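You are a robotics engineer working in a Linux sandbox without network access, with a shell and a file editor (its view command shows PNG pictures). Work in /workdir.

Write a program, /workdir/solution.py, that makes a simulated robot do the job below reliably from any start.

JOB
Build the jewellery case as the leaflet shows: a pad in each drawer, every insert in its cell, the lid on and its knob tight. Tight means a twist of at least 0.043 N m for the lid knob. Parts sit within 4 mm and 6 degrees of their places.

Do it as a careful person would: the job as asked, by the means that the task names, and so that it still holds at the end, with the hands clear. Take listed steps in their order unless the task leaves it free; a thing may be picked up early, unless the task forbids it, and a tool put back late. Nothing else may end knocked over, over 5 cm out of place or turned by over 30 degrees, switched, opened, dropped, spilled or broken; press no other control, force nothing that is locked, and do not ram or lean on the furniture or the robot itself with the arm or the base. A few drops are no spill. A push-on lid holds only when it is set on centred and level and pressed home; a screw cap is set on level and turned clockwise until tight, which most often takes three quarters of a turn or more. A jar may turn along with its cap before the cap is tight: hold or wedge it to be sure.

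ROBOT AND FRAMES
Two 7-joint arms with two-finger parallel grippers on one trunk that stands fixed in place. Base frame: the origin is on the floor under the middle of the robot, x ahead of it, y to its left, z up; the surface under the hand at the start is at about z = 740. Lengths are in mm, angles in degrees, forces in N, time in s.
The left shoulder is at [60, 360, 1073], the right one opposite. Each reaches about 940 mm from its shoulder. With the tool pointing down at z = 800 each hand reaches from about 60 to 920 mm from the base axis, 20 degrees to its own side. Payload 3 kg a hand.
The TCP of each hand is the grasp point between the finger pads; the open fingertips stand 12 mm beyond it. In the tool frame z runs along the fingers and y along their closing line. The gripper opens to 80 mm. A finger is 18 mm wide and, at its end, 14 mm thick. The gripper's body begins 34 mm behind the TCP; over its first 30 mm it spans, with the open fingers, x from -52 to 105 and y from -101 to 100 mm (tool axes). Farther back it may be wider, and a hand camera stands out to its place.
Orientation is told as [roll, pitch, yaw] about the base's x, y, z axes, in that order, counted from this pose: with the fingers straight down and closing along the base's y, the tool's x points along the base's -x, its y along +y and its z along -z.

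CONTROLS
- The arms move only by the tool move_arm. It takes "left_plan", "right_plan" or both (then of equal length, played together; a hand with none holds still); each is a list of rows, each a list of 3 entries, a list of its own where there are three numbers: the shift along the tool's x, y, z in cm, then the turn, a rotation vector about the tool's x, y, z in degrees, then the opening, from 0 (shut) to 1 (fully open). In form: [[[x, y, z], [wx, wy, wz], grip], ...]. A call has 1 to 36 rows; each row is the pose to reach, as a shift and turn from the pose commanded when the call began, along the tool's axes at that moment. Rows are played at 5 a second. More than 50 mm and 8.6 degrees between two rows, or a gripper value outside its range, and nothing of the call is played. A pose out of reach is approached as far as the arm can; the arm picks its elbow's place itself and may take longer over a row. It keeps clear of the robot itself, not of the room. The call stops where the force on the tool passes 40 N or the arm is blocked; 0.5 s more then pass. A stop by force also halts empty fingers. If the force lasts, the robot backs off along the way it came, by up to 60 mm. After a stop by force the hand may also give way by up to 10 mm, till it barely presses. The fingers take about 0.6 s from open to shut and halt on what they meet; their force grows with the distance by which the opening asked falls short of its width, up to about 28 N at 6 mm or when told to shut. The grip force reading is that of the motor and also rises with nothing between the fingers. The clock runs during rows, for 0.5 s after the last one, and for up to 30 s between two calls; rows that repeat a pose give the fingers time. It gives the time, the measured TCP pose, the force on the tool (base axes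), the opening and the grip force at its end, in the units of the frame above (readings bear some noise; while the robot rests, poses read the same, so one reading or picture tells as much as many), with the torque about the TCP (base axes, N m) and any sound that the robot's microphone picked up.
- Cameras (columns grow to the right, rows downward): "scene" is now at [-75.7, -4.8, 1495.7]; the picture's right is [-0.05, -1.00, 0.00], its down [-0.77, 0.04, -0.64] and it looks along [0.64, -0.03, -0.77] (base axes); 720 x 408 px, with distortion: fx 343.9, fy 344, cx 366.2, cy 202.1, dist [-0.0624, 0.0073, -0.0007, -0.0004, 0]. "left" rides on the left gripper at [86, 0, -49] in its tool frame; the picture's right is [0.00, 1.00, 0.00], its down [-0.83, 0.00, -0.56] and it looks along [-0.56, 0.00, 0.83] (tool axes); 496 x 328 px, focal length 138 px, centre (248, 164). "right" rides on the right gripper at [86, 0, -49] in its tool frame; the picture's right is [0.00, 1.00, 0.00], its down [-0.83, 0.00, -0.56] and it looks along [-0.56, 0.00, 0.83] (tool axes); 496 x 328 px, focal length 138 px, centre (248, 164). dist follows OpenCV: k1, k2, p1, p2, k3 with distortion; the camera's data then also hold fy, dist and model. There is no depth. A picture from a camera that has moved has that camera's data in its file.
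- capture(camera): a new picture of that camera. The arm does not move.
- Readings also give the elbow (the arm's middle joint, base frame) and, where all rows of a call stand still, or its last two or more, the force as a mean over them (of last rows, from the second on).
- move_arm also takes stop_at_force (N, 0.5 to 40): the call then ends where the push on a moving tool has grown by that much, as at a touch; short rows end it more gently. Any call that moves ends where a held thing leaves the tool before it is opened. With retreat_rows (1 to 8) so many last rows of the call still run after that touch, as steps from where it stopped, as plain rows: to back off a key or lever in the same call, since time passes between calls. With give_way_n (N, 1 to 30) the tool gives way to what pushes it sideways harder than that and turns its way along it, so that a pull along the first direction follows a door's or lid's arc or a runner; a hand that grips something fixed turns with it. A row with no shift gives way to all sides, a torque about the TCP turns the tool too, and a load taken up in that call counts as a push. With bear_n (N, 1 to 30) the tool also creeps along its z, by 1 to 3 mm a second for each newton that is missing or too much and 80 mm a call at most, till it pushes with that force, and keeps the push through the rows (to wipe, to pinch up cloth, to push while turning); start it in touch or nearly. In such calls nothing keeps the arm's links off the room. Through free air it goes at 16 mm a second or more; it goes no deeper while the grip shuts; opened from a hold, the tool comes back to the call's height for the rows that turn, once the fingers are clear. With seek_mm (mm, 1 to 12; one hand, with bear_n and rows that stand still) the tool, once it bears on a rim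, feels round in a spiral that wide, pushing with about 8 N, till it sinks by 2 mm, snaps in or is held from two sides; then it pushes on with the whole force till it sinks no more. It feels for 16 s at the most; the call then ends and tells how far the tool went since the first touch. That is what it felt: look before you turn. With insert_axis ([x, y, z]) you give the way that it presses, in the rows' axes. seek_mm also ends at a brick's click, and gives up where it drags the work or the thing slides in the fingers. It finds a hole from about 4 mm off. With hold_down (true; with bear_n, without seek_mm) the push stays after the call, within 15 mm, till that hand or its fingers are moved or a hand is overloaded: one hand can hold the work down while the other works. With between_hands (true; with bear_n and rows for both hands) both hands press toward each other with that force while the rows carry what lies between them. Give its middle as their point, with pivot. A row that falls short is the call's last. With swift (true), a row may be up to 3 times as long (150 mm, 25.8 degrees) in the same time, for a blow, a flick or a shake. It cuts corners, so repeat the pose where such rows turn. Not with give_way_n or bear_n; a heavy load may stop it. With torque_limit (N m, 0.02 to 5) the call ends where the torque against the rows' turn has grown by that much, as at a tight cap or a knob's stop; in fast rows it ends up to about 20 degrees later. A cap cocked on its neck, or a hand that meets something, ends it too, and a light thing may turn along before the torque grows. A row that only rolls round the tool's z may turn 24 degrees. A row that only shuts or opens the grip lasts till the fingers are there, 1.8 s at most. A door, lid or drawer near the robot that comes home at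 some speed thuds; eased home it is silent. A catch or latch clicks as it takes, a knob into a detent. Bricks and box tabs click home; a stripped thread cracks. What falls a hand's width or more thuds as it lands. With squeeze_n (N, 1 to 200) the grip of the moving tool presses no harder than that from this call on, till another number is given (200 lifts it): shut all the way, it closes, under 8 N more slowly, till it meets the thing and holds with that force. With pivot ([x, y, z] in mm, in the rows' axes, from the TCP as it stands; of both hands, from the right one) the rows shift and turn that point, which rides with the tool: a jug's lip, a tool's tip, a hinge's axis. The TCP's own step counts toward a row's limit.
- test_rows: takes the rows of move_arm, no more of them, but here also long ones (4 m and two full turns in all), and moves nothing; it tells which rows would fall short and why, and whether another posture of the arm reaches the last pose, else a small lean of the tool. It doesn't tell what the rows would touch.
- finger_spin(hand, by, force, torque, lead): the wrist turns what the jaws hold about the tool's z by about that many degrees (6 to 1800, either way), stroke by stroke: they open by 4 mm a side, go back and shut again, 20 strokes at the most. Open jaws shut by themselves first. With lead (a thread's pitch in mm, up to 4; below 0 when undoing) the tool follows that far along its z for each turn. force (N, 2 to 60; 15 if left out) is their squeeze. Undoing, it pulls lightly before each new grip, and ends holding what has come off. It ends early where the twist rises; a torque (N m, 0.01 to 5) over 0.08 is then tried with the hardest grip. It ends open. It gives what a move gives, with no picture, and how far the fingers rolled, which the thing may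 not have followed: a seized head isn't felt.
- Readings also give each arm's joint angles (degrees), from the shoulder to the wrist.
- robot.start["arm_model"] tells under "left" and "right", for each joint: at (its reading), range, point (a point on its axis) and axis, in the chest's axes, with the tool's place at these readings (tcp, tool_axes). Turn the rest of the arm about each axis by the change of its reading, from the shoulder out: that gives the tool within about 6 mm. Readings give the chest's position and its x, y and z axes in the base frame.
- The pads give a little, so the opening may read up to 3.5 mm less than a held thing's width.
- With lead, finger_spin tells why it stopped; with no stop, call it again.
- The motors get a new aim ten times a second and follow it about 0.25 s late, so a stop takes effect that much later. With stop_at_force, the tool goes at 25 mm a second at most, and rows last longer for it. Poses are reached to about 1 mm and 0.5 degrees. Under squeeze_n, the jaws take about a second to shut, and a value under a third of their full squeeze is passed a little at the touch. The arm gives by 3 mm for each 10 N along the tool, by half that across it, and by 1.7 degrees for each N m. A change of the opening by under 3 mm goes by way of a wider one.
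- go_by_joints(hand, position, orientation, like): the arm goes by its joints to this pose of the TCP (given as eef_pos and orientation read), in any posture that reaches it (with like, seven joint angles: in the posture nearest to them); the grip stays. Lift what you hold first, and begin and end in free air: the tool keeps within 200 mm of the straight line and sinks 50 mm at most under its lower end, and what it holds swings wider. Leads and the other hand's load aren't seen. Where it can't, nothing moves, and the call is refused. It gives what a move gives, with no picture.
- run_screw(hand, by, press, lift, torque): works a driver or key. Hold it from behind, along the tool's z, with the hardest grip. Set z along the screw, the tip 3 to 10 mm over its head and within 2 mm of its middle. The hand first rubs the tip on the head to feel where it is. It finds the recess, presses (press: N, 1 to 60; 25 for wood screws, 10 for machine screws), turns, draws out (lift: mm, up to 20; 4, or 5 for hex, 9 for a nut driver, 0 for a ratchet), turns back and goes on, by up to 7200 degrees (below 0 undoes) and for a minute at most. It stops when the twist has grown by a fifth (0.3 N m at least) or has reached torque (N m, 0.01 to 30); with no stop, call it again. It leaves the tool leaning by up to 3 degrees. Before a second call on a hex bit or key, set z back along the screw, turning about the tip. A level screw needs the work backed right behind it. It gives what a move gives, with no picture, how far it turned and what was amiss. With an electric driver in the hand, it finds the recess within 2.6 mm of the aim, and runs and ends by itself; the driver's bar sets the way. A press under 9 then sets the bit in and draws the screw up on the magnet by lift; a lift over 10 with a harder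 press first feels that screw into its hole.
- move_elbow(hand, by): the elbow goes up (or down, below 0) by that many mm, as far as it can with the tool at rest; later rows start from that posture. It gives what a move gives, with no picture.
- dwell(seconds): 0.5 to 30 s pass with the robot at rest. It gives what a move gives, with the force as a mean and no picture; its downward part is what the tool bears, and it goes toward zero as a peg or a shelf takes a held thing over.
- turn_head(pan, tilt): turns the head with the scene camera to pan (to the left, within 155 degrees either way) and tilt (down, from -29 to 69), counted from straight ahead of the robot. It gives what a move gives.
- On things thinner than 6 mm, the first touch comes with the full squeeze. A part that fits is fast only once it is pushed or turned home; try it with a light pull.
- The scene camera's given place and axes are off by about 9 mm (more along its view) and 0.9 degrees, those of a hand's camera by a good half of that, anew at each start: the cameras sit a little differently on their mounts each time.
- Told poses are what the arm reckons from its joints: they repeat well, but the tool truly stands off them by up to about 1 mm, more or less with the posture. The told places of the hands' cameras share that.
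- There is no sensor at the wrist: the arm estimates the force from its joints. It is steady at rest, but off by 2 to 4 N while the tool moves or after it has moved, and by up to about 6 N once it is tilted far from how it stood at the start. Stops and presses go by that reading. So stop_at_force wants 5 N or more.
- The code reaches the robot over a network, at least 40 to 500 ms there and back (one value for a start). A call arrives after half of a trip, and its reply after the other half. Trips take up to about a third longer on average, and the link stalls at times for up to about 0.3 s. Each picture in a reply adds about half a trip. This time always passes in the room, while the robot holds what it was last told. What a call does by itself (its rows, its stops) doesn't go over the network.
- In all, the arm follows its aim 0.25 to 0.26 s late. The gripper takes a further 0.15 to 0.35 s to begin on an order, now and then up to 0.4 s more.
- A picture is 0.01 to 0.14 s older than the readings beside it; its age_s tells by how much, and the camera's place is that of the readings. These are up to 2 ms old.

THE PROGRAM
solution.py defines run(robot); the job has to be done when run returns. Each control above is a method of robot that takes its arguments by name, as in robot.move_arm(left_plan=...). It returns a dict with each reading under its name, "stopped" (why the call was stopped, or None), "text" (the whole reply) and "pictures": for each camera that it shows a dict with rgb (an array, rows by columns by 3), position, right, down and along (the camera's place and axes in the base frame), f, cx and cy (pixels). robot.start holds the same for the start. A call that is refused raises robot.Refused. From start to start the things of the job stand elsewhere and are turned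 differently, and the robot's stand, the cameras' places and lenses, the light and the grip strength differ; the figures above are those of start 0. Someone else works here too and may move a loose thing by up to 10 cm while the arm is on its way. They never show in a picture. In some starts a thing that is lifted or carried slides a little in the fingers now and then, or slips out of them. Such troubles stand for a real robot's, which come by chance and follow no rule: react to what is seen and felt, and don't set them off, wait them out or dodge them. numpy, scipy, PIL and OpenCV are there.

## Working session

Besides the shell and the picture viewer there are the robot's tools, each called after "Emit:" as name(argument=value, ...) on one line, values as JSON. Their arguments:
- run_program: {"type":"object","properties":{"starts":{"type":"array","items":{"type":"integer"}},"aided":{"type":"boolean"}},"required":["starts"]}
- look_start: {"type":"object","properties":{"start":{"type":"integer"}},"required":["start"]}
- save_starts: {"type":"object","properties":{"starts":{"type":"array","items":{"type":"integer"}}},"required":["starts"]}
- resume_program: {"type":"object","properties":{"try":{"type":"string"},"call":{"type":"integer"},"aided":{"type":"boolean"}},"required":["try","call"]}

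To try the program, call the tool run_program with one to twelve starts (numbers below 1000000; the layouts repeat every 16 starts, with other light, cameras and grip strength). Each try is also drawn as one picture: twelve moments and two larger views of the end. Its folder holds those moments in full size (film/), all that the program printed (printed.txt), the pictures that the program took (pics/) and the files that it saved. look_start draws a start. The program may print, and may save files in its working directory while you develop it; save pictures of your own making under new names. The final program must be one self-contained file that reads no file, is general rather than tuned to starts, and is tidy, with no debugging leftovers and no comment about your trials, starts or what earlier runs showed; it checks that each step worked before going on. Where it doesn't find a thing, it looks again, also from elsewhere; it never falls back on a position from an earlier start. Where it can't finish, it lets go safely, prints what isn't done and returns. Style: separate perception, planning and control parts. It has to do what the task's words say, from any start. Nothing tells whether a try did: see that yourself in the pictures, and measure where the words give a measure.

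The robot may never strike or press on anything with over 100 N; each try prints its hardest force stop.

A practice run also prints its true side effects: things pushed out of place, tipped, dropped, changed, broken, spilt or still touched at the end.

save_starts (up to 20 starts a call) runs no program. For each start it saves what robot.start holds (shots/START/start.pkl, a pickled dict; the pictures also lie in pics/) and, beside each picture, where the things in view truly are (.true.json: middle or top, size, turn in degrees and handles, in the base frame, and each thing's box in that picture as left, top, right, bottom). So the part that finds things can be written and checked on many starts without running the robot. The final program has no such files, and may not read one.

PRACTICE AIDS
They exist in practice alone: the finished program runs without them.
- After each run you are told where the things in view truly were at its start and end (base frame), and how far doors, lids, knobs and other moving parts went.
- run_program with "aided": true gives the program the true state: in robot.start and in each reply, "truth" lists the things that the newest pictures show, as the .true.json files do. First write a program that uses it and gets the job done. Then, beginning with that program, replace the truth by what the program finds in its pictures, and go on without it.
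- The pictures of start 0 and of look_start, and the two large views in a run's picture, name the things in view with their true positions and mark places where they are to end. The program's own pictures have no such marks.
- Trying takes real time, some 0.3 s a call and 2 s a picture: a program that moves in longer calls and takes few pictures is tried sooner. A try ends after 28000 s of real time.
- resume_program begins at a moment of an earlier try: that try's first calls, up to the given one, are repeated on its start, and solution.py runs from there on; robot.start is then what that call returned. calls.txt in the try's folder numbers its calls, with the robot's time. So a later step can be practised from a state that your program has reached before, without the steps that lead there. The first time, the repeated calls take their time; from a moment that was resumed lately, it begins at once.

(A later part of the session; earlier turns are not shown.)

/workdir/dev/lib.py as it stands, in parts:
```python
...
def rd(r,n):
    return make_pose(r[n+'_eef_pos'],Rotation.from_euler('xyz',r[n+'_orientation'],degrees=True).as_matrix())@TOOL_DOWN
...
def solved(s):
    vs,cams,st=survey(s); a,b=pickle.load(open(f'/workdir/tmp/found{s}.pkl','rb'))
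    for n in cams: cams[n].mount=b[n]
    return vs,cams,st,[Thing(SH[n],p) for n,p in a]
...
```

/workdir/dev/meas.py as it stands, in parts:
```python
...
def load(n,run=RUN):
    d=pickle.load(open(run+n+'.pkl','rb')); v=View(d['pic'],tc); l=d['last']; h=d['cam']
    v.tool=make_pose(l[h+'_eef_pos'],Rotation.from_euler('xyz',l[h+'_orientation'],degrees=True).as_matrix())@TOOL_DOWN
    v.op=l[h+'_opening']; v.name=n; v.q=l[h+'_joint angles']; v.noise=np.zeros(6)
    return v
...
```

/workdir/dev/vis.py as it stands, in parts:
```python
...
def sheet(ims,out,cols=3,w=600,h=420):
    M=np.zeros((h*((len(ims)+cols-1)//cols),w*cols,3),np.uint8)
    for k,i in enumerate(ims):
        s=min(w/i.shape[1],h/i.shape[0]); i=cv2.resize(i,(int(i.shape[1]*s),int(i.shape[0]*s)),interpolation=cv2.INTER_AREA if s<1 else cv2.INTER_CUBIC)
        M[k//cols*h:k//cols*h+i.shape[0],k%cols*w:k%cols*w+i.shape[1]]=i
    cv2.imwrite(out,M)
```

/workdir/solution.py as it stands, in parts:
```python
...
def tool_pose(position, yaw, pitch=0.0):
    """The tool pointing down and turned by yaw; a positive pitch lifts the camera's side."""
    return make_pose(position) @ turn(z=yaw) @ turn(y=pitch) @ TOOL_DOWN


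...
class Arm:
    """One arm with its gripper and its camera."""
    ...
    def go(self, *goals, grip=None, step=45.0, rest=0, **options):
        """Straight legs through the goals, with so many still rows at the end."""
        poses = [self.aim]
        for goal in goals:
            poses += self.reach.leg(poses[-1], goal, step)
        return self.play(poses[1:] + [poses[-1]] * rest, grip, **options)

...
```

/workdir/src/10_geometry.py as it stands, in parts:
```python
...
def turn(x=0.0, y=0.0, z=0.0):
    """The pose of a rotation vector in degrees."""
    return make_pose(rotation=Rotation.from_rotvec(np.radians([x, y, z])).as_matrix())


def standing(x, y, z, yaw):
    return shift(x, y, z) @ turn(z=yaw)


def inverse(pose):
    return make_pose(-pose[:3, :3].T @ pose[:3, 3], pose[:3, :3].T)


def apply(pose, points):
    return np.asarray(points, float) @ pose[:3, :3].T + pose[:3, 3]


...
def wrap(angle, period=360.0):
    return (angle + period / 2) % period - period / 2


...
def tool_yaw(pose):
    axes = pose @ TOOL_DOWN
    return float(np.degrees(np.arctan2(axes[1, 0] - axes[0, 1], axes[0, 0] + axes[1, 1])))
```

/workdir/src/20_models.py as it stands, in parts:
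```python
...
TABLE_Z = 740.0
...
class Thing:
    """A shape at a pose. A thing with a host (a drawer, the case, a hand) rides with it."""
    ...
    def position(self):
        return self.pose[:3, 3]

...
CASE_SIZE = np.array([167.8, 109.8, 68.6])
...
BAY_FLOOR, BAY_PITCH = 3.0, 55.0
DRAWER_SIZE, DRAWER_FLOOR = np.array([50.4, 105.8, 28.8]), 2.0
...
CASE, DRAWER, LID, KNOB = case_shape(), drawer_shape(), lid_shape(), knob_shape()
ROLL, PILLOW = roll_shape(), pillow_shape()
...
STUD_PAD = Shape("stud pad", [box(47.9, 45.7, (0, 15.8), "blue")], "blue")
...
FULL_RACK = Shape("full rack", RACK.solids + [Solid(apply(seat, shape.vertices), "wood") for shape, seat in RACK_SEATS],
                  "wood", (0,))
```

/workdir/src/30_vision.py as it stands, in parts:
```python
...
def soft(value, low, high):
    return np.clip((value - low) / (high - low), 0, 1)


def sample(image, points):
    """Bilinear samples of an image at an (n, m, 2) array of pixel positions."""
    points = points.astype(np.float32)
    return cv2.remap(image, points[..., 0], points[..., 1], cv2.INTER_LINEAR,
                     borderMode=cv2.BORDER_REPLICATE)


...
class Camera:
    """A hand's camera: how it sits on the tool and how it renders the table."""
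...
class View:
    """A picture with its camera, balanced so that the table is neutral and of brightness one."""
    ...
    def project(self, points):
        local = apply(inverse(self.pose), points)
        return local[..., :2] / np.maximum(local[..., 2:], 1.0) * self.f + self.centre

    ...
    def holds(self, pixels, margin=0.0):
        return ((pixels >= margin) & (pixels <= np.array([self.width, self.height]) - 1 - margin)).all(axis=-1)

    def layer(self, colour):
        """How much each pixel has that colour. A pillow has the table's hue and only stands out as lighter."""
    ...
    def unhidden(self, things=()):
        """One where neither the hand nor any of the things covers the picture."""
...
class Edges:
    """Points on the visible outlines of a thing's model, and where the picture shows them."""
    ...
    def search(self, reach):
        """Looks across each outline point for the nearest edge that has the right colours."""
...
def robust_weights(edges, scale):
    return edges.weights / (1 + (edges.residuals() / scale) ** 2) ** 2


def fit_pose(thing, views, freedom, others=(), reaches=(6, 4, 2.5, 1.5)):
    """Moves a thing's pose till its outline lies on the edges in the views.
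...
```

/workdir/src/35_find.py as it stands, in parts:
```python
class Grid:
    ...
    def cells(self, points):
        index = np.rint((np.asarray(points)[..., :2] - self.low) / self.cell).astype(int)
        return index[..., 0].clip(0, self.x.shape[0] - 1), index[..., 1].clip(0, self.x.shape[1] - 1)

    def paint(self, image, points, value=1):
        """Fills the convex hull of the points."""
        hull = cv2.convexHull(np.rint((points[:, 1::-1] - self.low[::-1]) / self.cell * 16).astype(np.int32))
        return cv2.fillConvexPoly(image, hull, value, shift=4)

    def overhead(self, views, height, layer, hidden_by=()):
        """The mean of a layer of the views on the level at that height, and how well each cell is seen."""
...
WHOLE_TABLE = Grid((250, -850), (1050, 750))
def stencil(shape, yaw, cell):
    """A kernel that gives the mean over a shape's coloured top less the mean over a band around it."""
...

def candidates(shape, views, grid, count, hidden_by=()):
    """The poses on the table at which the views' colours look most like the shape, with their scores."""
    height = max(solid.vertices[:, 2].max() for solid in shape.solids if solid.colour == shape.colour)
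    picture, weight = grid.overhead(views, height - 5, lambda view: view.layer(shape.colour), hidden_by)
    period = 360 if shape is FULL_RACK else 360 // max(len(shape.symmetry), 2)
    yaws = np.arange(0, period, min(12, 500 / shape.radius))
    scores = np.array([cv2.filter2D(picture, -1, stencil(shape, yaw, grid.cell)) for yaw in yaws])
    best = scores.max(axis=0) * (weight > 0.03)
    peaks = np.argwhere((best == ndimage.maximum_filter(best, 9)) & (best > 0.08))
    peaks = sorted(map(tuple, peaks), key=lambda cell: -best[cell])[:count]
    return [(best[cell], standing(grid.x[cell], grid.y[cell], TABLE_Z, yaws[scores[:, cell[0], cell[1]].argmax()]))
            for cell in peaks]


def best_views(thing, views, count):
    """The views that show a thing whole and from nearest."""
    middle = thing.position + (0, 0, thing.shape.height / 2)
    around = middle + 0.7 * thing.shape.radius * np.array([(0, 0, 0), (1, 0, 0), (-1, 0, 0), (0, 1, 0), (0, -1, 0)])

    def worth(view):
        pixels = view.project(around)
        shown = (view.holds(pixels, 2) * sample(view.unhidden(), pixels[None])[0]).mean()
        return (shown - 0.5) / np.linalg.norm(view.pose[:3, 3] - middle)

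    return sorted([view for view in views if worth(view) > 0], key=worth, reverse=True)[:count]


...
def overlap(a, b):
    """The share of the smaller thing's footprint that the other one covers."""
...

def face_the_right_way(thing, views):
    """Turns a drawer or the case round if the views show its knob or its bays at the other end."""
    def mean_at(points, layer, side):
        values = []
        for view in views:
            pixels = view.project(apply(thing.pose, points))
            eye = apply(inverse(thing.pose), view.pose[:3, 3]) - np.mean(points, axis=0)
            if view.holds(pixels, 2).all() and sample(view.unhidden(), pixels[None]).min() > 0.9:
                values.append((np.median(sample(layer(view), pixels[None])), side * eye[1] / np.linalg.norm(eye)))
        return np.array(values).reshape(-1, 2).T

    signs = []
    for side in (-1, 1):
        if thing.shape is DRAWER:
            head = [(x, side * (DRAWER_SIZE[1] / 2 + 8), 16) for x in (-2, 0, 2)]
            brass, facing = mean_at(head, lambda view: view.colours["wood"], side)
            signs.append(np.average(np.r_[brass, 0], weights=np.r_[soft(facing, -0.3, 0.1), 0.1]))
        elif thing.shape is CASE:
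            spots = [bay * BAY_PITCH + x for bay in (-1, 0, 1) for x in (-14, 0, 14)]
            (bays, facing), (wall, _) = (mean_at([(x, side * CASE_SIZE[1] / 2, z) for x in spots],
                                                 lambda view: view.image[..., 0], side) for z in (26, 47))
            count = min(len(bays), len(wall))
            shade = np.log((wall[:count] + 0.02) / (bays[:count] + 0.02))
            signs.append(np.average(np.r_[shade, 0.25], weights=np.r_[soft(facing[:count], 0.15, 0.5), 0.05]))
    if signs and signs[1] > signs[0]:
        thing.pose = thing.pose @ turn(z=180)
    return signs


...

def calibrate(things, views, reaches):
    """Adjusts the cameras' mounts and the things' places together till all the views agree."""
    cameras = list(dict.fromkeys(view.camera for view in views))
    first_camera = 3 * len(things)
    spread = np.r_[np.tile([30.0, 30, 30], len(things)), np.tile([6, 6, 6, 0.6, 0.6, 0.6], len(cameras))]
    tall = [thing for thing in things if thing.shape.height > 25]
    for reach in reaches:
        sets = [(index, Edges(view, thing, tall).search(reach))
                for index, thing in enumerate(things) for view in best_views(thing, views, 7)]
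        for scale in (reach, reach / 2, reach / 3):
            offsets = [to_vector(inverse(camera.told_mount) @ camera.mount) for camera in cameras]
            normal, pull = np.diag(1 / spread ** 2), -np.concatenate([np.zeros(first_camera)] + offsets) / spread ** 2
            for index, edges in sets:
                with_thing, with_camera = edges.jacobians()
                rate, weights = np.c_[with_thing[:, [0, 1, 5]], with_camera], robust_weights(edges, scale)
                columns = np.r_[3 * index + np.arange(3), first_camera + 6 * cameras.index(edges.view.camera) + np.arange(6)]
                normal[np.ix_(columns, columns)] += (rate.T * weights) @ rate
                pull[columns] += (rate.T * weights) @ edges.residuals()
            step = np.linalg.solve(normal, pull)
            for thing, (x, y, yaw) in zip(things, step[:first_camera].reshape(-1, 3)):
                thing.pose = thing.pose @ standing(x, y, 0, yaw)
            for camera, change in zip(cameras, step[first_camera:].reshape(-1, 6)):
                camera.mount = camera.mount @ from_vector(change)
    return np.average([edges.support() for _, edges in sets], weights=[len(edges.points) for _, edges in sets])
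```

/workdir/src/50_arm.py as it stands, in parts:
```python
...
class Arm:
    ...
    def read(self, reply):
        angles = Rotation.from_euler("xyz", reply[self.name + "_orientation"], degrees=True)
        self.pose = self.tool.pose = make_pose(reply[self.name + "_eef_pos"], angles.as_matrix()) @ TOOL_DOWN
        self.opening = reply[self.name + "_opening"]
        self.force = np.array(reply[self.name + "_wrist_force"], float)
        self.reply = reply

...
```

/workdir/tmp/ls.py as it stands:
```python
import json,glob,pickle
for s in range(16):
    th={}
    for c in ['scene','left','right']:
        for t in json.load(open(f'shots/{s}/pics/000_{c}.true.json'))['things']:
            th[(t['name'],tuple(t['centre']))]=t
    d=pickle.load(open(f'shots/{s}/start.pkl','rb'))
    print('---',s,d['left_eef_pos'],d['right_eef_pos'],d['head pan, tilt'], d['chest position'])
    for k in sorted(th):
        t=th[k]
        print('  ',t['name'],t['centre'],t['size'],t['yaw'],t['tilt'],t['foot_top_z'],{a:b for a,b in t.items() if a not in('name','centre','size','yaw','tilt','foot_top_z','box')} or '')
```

View /workdir/tmp/a.png

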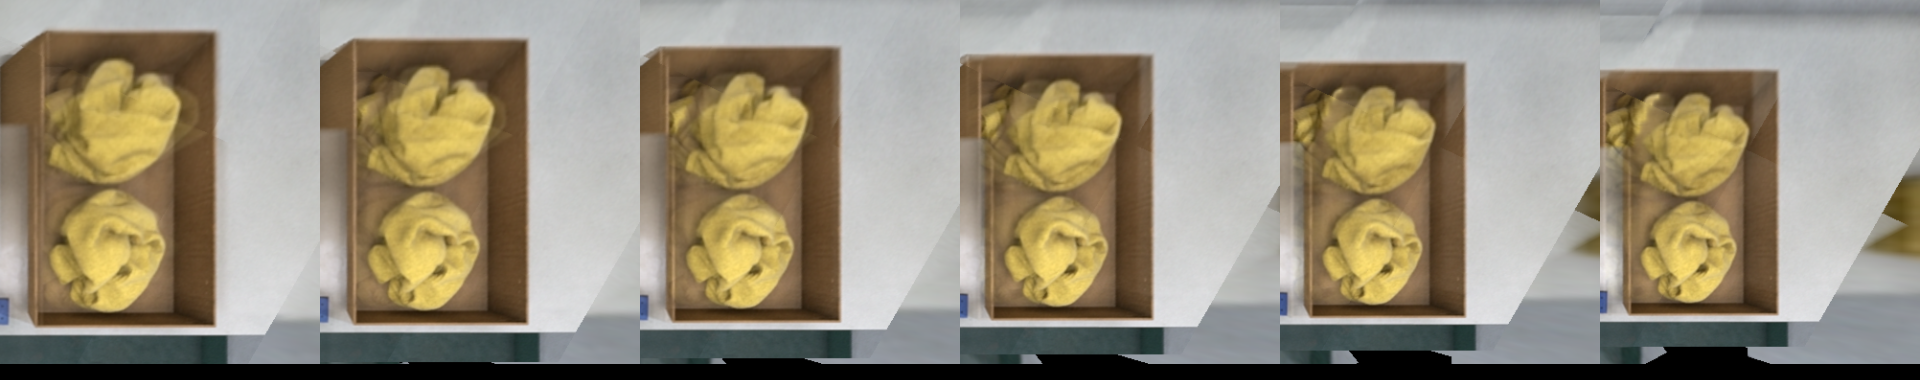

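```bash
cd /workdir; python - <<'E'
s=open('src/35_find.py').read()
a=s.index('def candidates'); b=s.index('def best_views')
s=s[:a]+'''def candidates(shape, views, grid, allowed, count, hidden_by):
    """The poses on the table at which the views' colours look most like the shape, with their scores."""
    height = max(solid.vertices[:, 2].max() for solid in shape.solids if solid.colour == shape.colour)
    picture, weight = grid.overhead(views, height - 5, lambda view: view.layer(shape.colour), hidden_by)
    period = 360 if shape is FULL_RACK else 360 // max(len(shape.symmetry), 2)
    yaws = np.arange(0, period, min(12, 500 / shape.radius))
    scores = np.array([cv2.filter2D(picture, -1, stencil(shape, yaw, grid.cell)) for yaw in yaws])
    best = scores.max(axis=0) * (weight > 0.03) * allowed
    peaks = np.argwhere((best == ndimage.maximum_filter(best, 9)) & (best > 0.08))
    peaks = sorted(map(tuple, peaks), key=lambda cell: -best[cell])[:count]
    return [(best[cell], standing(grid.x[cell], grid.y[cell], TABLE_Z, yaws[scores[:, cell[0], cell[1]].argmax()]))
            for cell in peaks]


'''+s[b:]
a=s.index('def face_the_right_way'); b=s.index('def calibrate')
s=s[:a]+'''def glimpses(thing, views, spots, layer):
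    """For each view that shows the spots on a thing's +y or -y side: the layer there and how squarely it looks."""
    found = []
    for view in views:
        pixels = view.project(apply(thing.pose, spots))
        if view.holds(pixels, 2).all() and sample(view.unhidden(), pixels[None]).min() > 0.9:
            middle = np.mean(spots, axis=0)
            eye = apply(inverse(thing.pose), view.pose[:3, 3]) - middle
            found.append((layer(view, pixels[None]), np.sign(middle[1]) * eye[1] / np.linalg.norm(eye)))
    return np.array(found).reshape(-1, 2).T


def face_drawer(drawer, views):
    """Turns a drawer's model round if the views show the brass knob at its other end."""
    brass = []
    for side in (-1, 1):
        head = [(x, side * (DRAWER_SIZE[1] / 2 + 8), 16) for x in (-2, 0, 2)]
        values, facing = glimpses(drawer, views, head, lambda view, at: sample(view.colours["wood"], at).mean())
        brass.append(np.average(np.r_[values, 0.15], weights=np.r_[soft(facing, -0.3, 0.1), 0.1]))
    if brass[1] > brass[0]:
        drawer.pose = drawer.pose @ turn(z=180)


def face_case(case, views):
    """Turns the case's model so that its front is where the views show the shade of the bays. True if that is plain."""
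    def shade(view, at):
        bays, wall = np.median(sample(view.image[..., 0], at).reshape(2, -1), axis=1)
        return np.log((wall + 0.02) / (bays + 0.02))

    shades = []
    for side in (-1, 1):
        spots = [(bay * BAY_PITCH + x, side * CASE_SIZE[1] / 2, z) for z in (26, 47) for bay in (-1, 0, 1) for x in (-14, 0, 14)]
        values, facing = glimpses(case, views, spots, shade)
        shades.append(np.average(np.r_[values, 0.33], weights=np.r_[soft(facing, 0.2, 0.5), 0.05]))
    if shades[1] > shades[0]:
        case.pose = case.pose @ turn(z=180)
    return abs(shades[0] - shades[1]) > 0.18


ON_TABLE = np.array([30, 30, 0, 0, 0, 30.0])


def fit_standing(thing, views, others, reaches=(4, 2.5, 1.5)):
    """Fits a thing on the table; one that is nearly square is tried in quarter turns too. Returns the support."""
    start, trials = thing.pose, []
    for quarter in {FULL_RACK: (0, 90, 180, 270), PILLOW: (0, 90), STUD_PAD: (0, 90)}.get(thing.shape, (0,)):
        thing.pose = start @ turn(z=quarter)
        support = fit_pose(thing, views, ON_TABLE, others, reaches)
        closeness = sum(robust_weights(Edges(view, thing, others).search(2), 1.5).sum() for view in views)
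        trials.append((closeness, support, thing.pose))
    _, support, thing.pose = max(trials, key=lambda trial: trial[0])
    return support


def find(wanted, views, grid, allowed=True, known=(), least=0.1):
    """Finds things of the wanted shapes (one for each entry) that stand on the table beside the known ones."""
    found, known = [], list(known)
    for shape in sorted(set(wanted), key=lambda shape: -shape.size.prod()):
        tall = [thing for thing in known + found if thing.shape is CASE or thing.position[2] > TABLE_Z + 30]
        in_the_way = [thing for thing in known + found if thing.host is None]
        rated = []
        for score, pose in candidates(shape, views, grid, allowed, 2 * wanted.count(shape) + 5, tall):
            thing = Thing(shape, pose)
            chosen = best_views(thing, views, 4)
            if chosen and all(overlap(thing, other) < 0.3 for other in in_the_way):
                rated.append((score * fit_standing(thing, chosen, tall), thing))
        for quality, thing in sorted(rated, key=lambda pair: -pair[0]):
            missing = wanted.count(shape) - sum(other.shape is shape for other in found)
            if missing and quality > least and all(overlap(thing, other) < 0.2 for other in in_the_way + found):
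                if shape is DRAWER:
                    face_drawer(thing, views)
                found.append(thing)
    return found


'''+s[b:]
s=s.replace('np.tile([6, 6, 6, 0.6, 0.6, 0.6]','np.tile([6, 6, 10, 0.6, 0.6, 0.6]')
s+='''

def largest_patch(mask):
    labels, count = ndimage.label(mask)
    return labels == 1 + np.argmax(np.bincount(labels.ravel())[1:]) if count else mask


class Ground:
    """The table without the parts: where it is bare, and how high the carton and the leaflet stand on it."""

    CARTON_HEIGHT, LEAFLET_SLOPE = 76.0, 1.8

    def __init__(self, views, things):
        grid = WHOLE_TABLE

        def tinted(view):
            red, _, blue = np.moveaxis(cv2.GaussianBlur(view.image, (0, 0), 1.2) + 0.02, 2, 0)
            return np.maximum(soft(np.abs(np.log(blue / red)), 0.03, 0.09), soft(-view.brightness, -0.45, -0.3))

        tint, weight = grid.overhead(views, 0, tinted, things)
        wood, _ = grid.overhead(views, 0, lambda view: view.colours["wood"], things)
        foreign = ndimage.binary_closing((tint > 0.5) & (weight > 0.01), iterations=3)
        covered = np.zeros(grid.x.shape, np.uint8)
        for thing in things:
            grid.paint(covered, apply(thing.pose, thing.shape.vertices))
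        seen = (weight > 0.01) | ndimage.binary_dilation(covered, iterations=16)
        carton = largest_patch(ndimage.binary_opening(wood > 0.5, iterations=8))
        carton = ndimage.binary_dilation(carton, iterations=2)
        places = np.array([thing.position for thing in things])
        behind = (grid.x > np.median(places[:, 0])) & (grid.y > places[:, 1].min()) & (grid.y < places[:, 1].max())
        card = largest_patch(ndimage.binary_opening(foreign & behind & ~carton, iterations=3))
        if card.any():
            card = grid.paint(np.zeros_like(covered), np.c_[grid.x[card], grid.y[card]]) > 0
            card = ndimage.binary_dilation(card, iterations=2)
        ramp = np.minimum(np.cumsum(card, axis=0) * grid.cell * self.LEAFLET_SLOPE, 310) * card
        self.heights = (TABLE_Z + np.maximum(ramp, carton * self.CARTON_HEIGHT)).astype(np.float32)
        off_table = ndimage.binary_opening(foreign, iterations=7) | card | carton
        self.bare = largest_patch(seen & ~off_table)
        self.room = ndimage.distance_transform_edt(np.pad(self.bare, 1))[1:-1, 1:-1] * grid.cell

    def room_at(self, points):
        """How far points are from the end of the bare table."""
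        return self.room[WHOLE_TABLE.cells(points)]
'''
open('src/35_find.py','w').write(s)
E
cat > tmp/t7.py <<'E'
exec(open('/workdir/dev/lib.py').read())
ims=[]
for s in map(int,sys.argv[1:]):
    vs,cams,st,th=solved(s); G=WHOLE_TABLE
    t0=time.time();g=Ground(vs,[t for t in th if t.shape is not PILLOW]); print(time.time()-t0)
    im=np.dstack([G.overhead(vs,0,lambda v:v.image[...,k].copy())[0] for k in(2,1,0)]); im=np.clip(im*150,0,255).astype(np.uint8)
    for m,c in((g.bare,(0,255,0)),(g.heights>741,(0,0,255)),(g.heights>840,(255,0,0))):
        cv2.drawContours(im,cv2.findContours(m.astype(np.uint8),cv2.RETR_LIST,cv2.CHAIN_APPROX_NONE)[0],-1,c,1)
    ims.append(im[::-1,::-1].copy())
sheet(ims,'tmp/a.png',3,640,320)
E
python tmp/t7.py 0 1 2 3 4 5 6 7
```

```text
0.41332411766052246
0.35353779792785645
0.35323524475097656
0.35855793952941895
0.35352444648742676
0.3566243648529053
0.3478128910064697
0.34005141258239746
```

View /workdir/tmp/a.png

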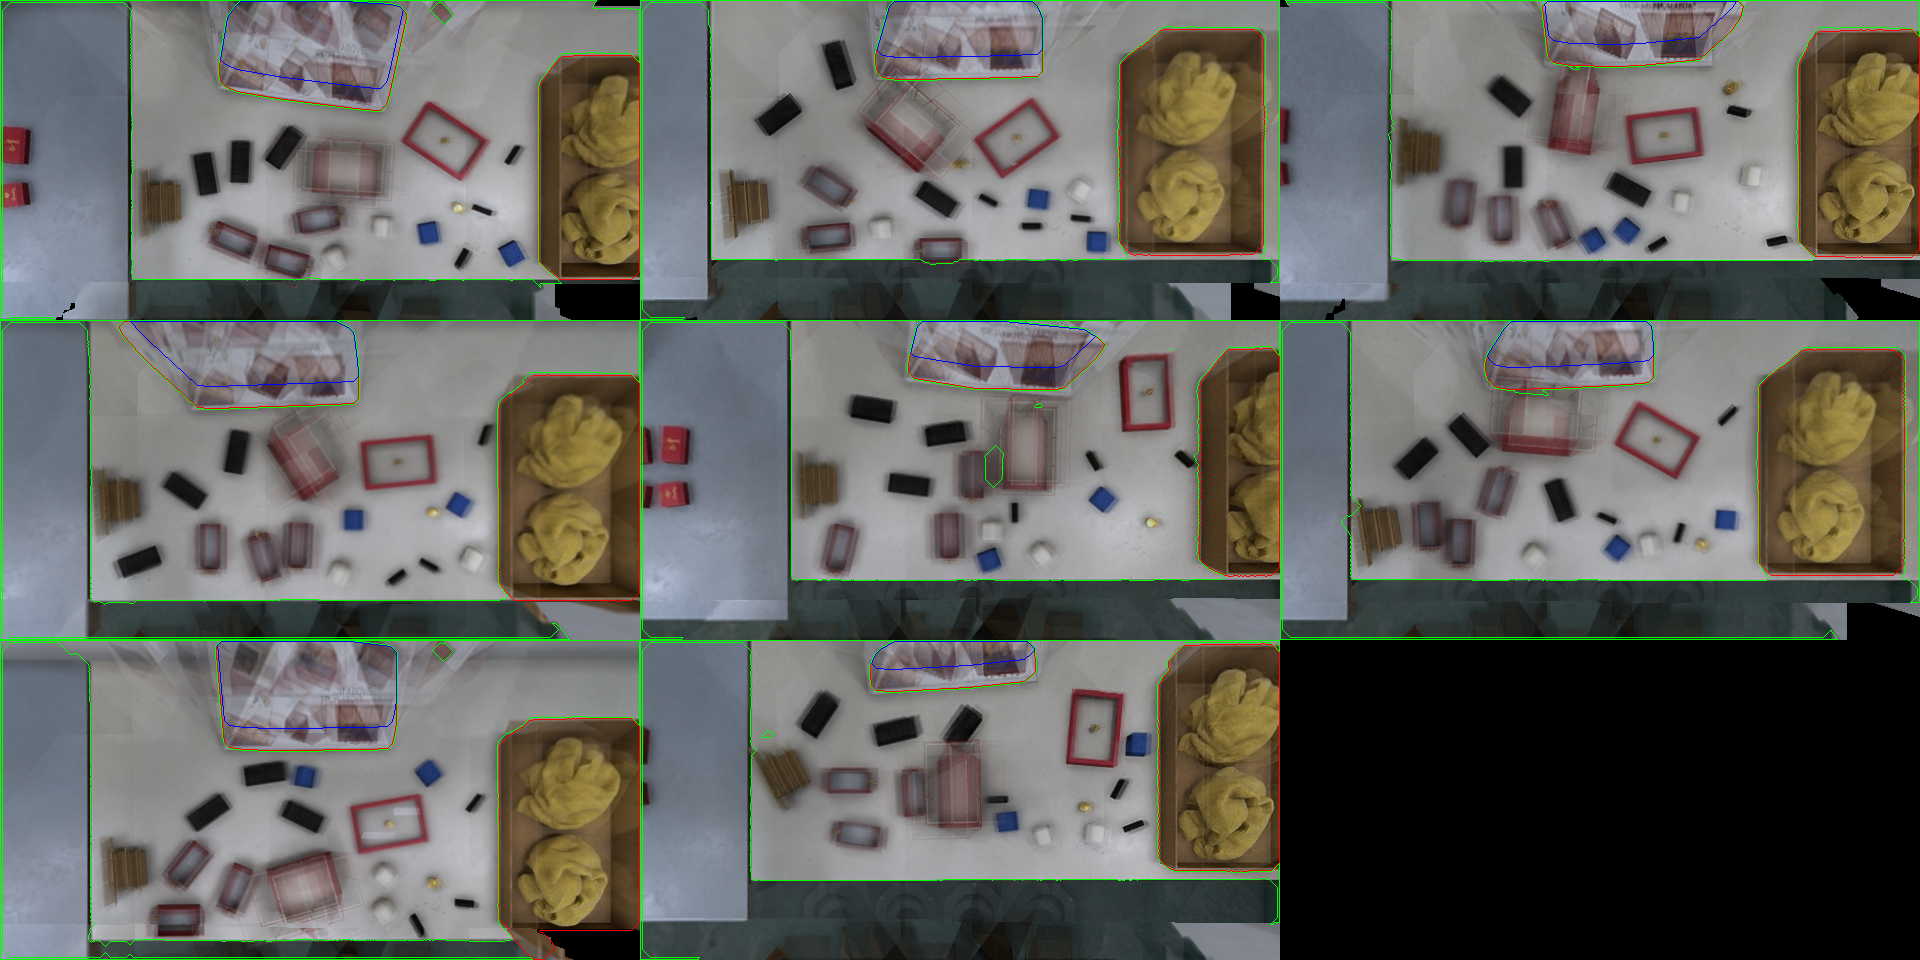

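```bash
cd /workdir; python - <<'E'
s=open('src/35_find.py').read()
s=s.replace("foreign = ndimage.binary_closing((tint > 0.5) & (weight > 0.01), iterations=3)","foreign = ndimage.grey_closing((tint > 0.5) & (weight > 0.01), 5)")
s=s.replace("card = ndimage.binary_dilation(card, iterations=2)","card = ndimage.maximum_filter(card, (7, 21))")
s=s.replace("""off_table = ndimage.binary_opening(foreign, iterations=7) | card | carton
        self.bare = largest_patch(seen & ~off_table)""","""off_table = ndimage.grey_opening(foreign, 13) | card | carton
        self.bare = ndimage.binary_fill_holes(largest_patch(seen & ~off_table)) & ~card & ~carton""")
open('src/35_find.py','w').write(s)
E
cat > dev/e5.py <<'E'
import pickle
def run(robot):
    L,R=[Arm(robot,n) for n in('left','right')]
    R.go(tool_pose((500,-300,1050),0))
    out=[]
    # right camera looks toward +y, level
    R.go(tool_pose((560,-130,1040),90,-50),rest=3)
    for yaw in(0,-90,-180):
        L.go(tool_pose((560,110,950),yaw),rest=3,grip=30)
        p=robot.capture(camera='right')['pictures']['right']
        out.append(dict(pic=p,pose=R.pose,op=R.opening,L=L.pose,lop=L.opening))
    pickle.dump(dict(views=out,start=dict(robot.start)),open('hand.pkl','wb'))
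    r=robot.test_rows(left_plan=[[[0,0,5],[0,0,0],1],[[60,0,5],[0,0,0],1],[[0,0,0],[0,0,100],1]])
    print({k:v for k,v in r.items() if not k.startswith(('left_','right_'))})
    r=robot.test_rows(left_plan=[[[0,0,5],[0,0,0],1],[[0,0,0],[0,0,-100],1]])
    print(r)
    import os,sys
    print(__name__,os.getcwd(),os.path.exists('/workdir/tmp/ls.py'))
E
cat src/*.py dev/e5.py > solution.py; python -c "import solution"
```

```text
(no output)
```

Emit:
run_program(starts=[5])

```text
start 5: the program ran to its end; ended at 19 s after 10 calls; force stops 0; side effects: none; picture: runs/007_start5/film.png
truly, at the start (base frame, mm): jewellery case middle [768.0, 106.0, 774.0], turned 85.0 degrees; small drawer middle [622.0, 205.0, 755.0], turned 72.0 degrees; drawer pad middle [699.0, 403.0, 748.0], turned 44.0 degrees; small drawer middle [493.0, 295.0, 755.0], turned -92.0 degrees; drawer pad middle [754.0, 275.0, 748.0], turned 133.0 degrees; small drawer middle [533.0, 371.0, 755.0], turned -86.0 degrees; drawer pad middle [598.0, 50.0, 748.0], turned 111.0 degrees; long divider middle [520.0, 527.0, 759.0], turned 9.0 degrees; short divider middle [525.0, 496.0, 759.0], turned 9.0 degrees; short divider middle [530.0, 464.0, 759.0], turned 9.0 degrees; ring roll middle [518.0, -250.0, 748.0], turned 162.0 degrees; ring roll middle [804.0, -367.0, 748.0], turned 136.0 degrees; ring roll middle [553.0, -70.0, 748.0], turned -113.0 degrees; watch pillow middle [463.0, 112.0, 753.0], turned 49.0 degrees; stud pad middle [481.0, -96.0, 748.0], turned -39.0 degrees; watch pillow middle [491.0, -176.0, 753.0], turned -168.0 degrees
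truly, at the end (base frame, mm): jewellery case middle [768.0, 106.0, 774.0], turned 85.0 degrees; small drawer middle [622.0, 205.0, 755.0], turned 72.0 degrees; drawer pad middle [699.0, 403.0, 748.0], turned 44.0 degrees; small drawer middle [493.0, 295.0, 755.0], turned -92.0 degrees; drawer pad middle [754.0, 275.0, 748.0], turned 133.0 degrees; small drawer middle [533.0, 371.0, 755.0], turned -86.0 degrees; drawer pad middle [598.0, 50.0, 748.0], turned 111.0 degrees; long divider middle [520.0, 527.0, 759.0], turned 9.0 degrees; short divider middle [525.0, 496.0, 759.0], turned 9.0 degrees; short divider middle [530.0, 464.0, 759.0], turned 9.0 degrees; ring roll middle [518.0, -250.0, 748.0], turned 162.0 degrees; ring roll middle [804.0, -367.0, 748.0], turned 136.0 degrees; ring roll middle [553.0, -70.0, 748.0], turned -113.0 degrees; watch pillow middle [463.0, 112.0, 753.0], turned 49.0 degrees; stud pad middle [481.0, -96.0, 748.0], turned -39.0 degrees; watch pillow middle [491.0, -176.0, 753.0], turned -168.0 degrees
{'stopped': None, 'text': 'left hand would fall short: row 2, 3 (row 2: the arm is stretched; short by 333.0 mm and 0.0 degrees; another posture of the arm reaches the last pose)', 'left hand would fall short': 'row 2, 3 (row 2: the arm is stretched; short by 333.0 mm and 0.0 degrees; another posture of the arm reaches the last pose)', 'pictures': {}}
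{'stopped': None, 'text': 'every row is in reach', 'every row is in reach': '', 'pictures': {}}
<run_path> /workdir/runs/007_start5 True
```

```bash
cd /workdir; cat > tmp/t8.py <<'E'
exec(open('/workdir/dev/lib.py').read())
d=pickle.load(open('runs/007_start5/hand.pkl','rb')); st=d['start']
cam=Camera(st['pictures']['right'],rd(st,'right')); cam.mount=pickle.load(open('tmp/found5.pkl','rb'))[1]['right']; cam.table_colour=np.array([150,150,150.])
ims=[]
for v in d['views']:
    w=View(v['pic'],cam,v['pose'],v['op']); sc=4
    im=cv2.resize(v['pic']['rgb'][:,:,::-1],None,fx=sc,fy=sc,interpolation=cv2.INTER_CUBIC)
    side=abs(wrap(tool_yaw(v['L']),180))<45
    P=lambda a,z:tuple(int(k) for k in (w.project(apply(v['L'],(a,0,z) if side else (0,a,z)))+.5)*sc)
    for a in range(-120,121,20): cv2.line(im,P(a,12),P(a,-128),(0,255,0) if a else (0,0,255),1); cv2.putText(im,str(a),P(a,20),0,.4,(0,255,255))
    for z in range(12,-129,-20): cv2.line(im,P(-120,z),P(120,z),(0,255,0),1); cv2.putText(im,str(z),P(124,z),0,.4,(0,255,255))
    c=P(0,-50); ims.append(im[max(c[1]-260,0):c[1]+260,c[0]-320:c[0]+320])
sheet(ims,'tmp/a.png',3,640,520)
E
python tmp/t8.py
```

```text
(no output)
```

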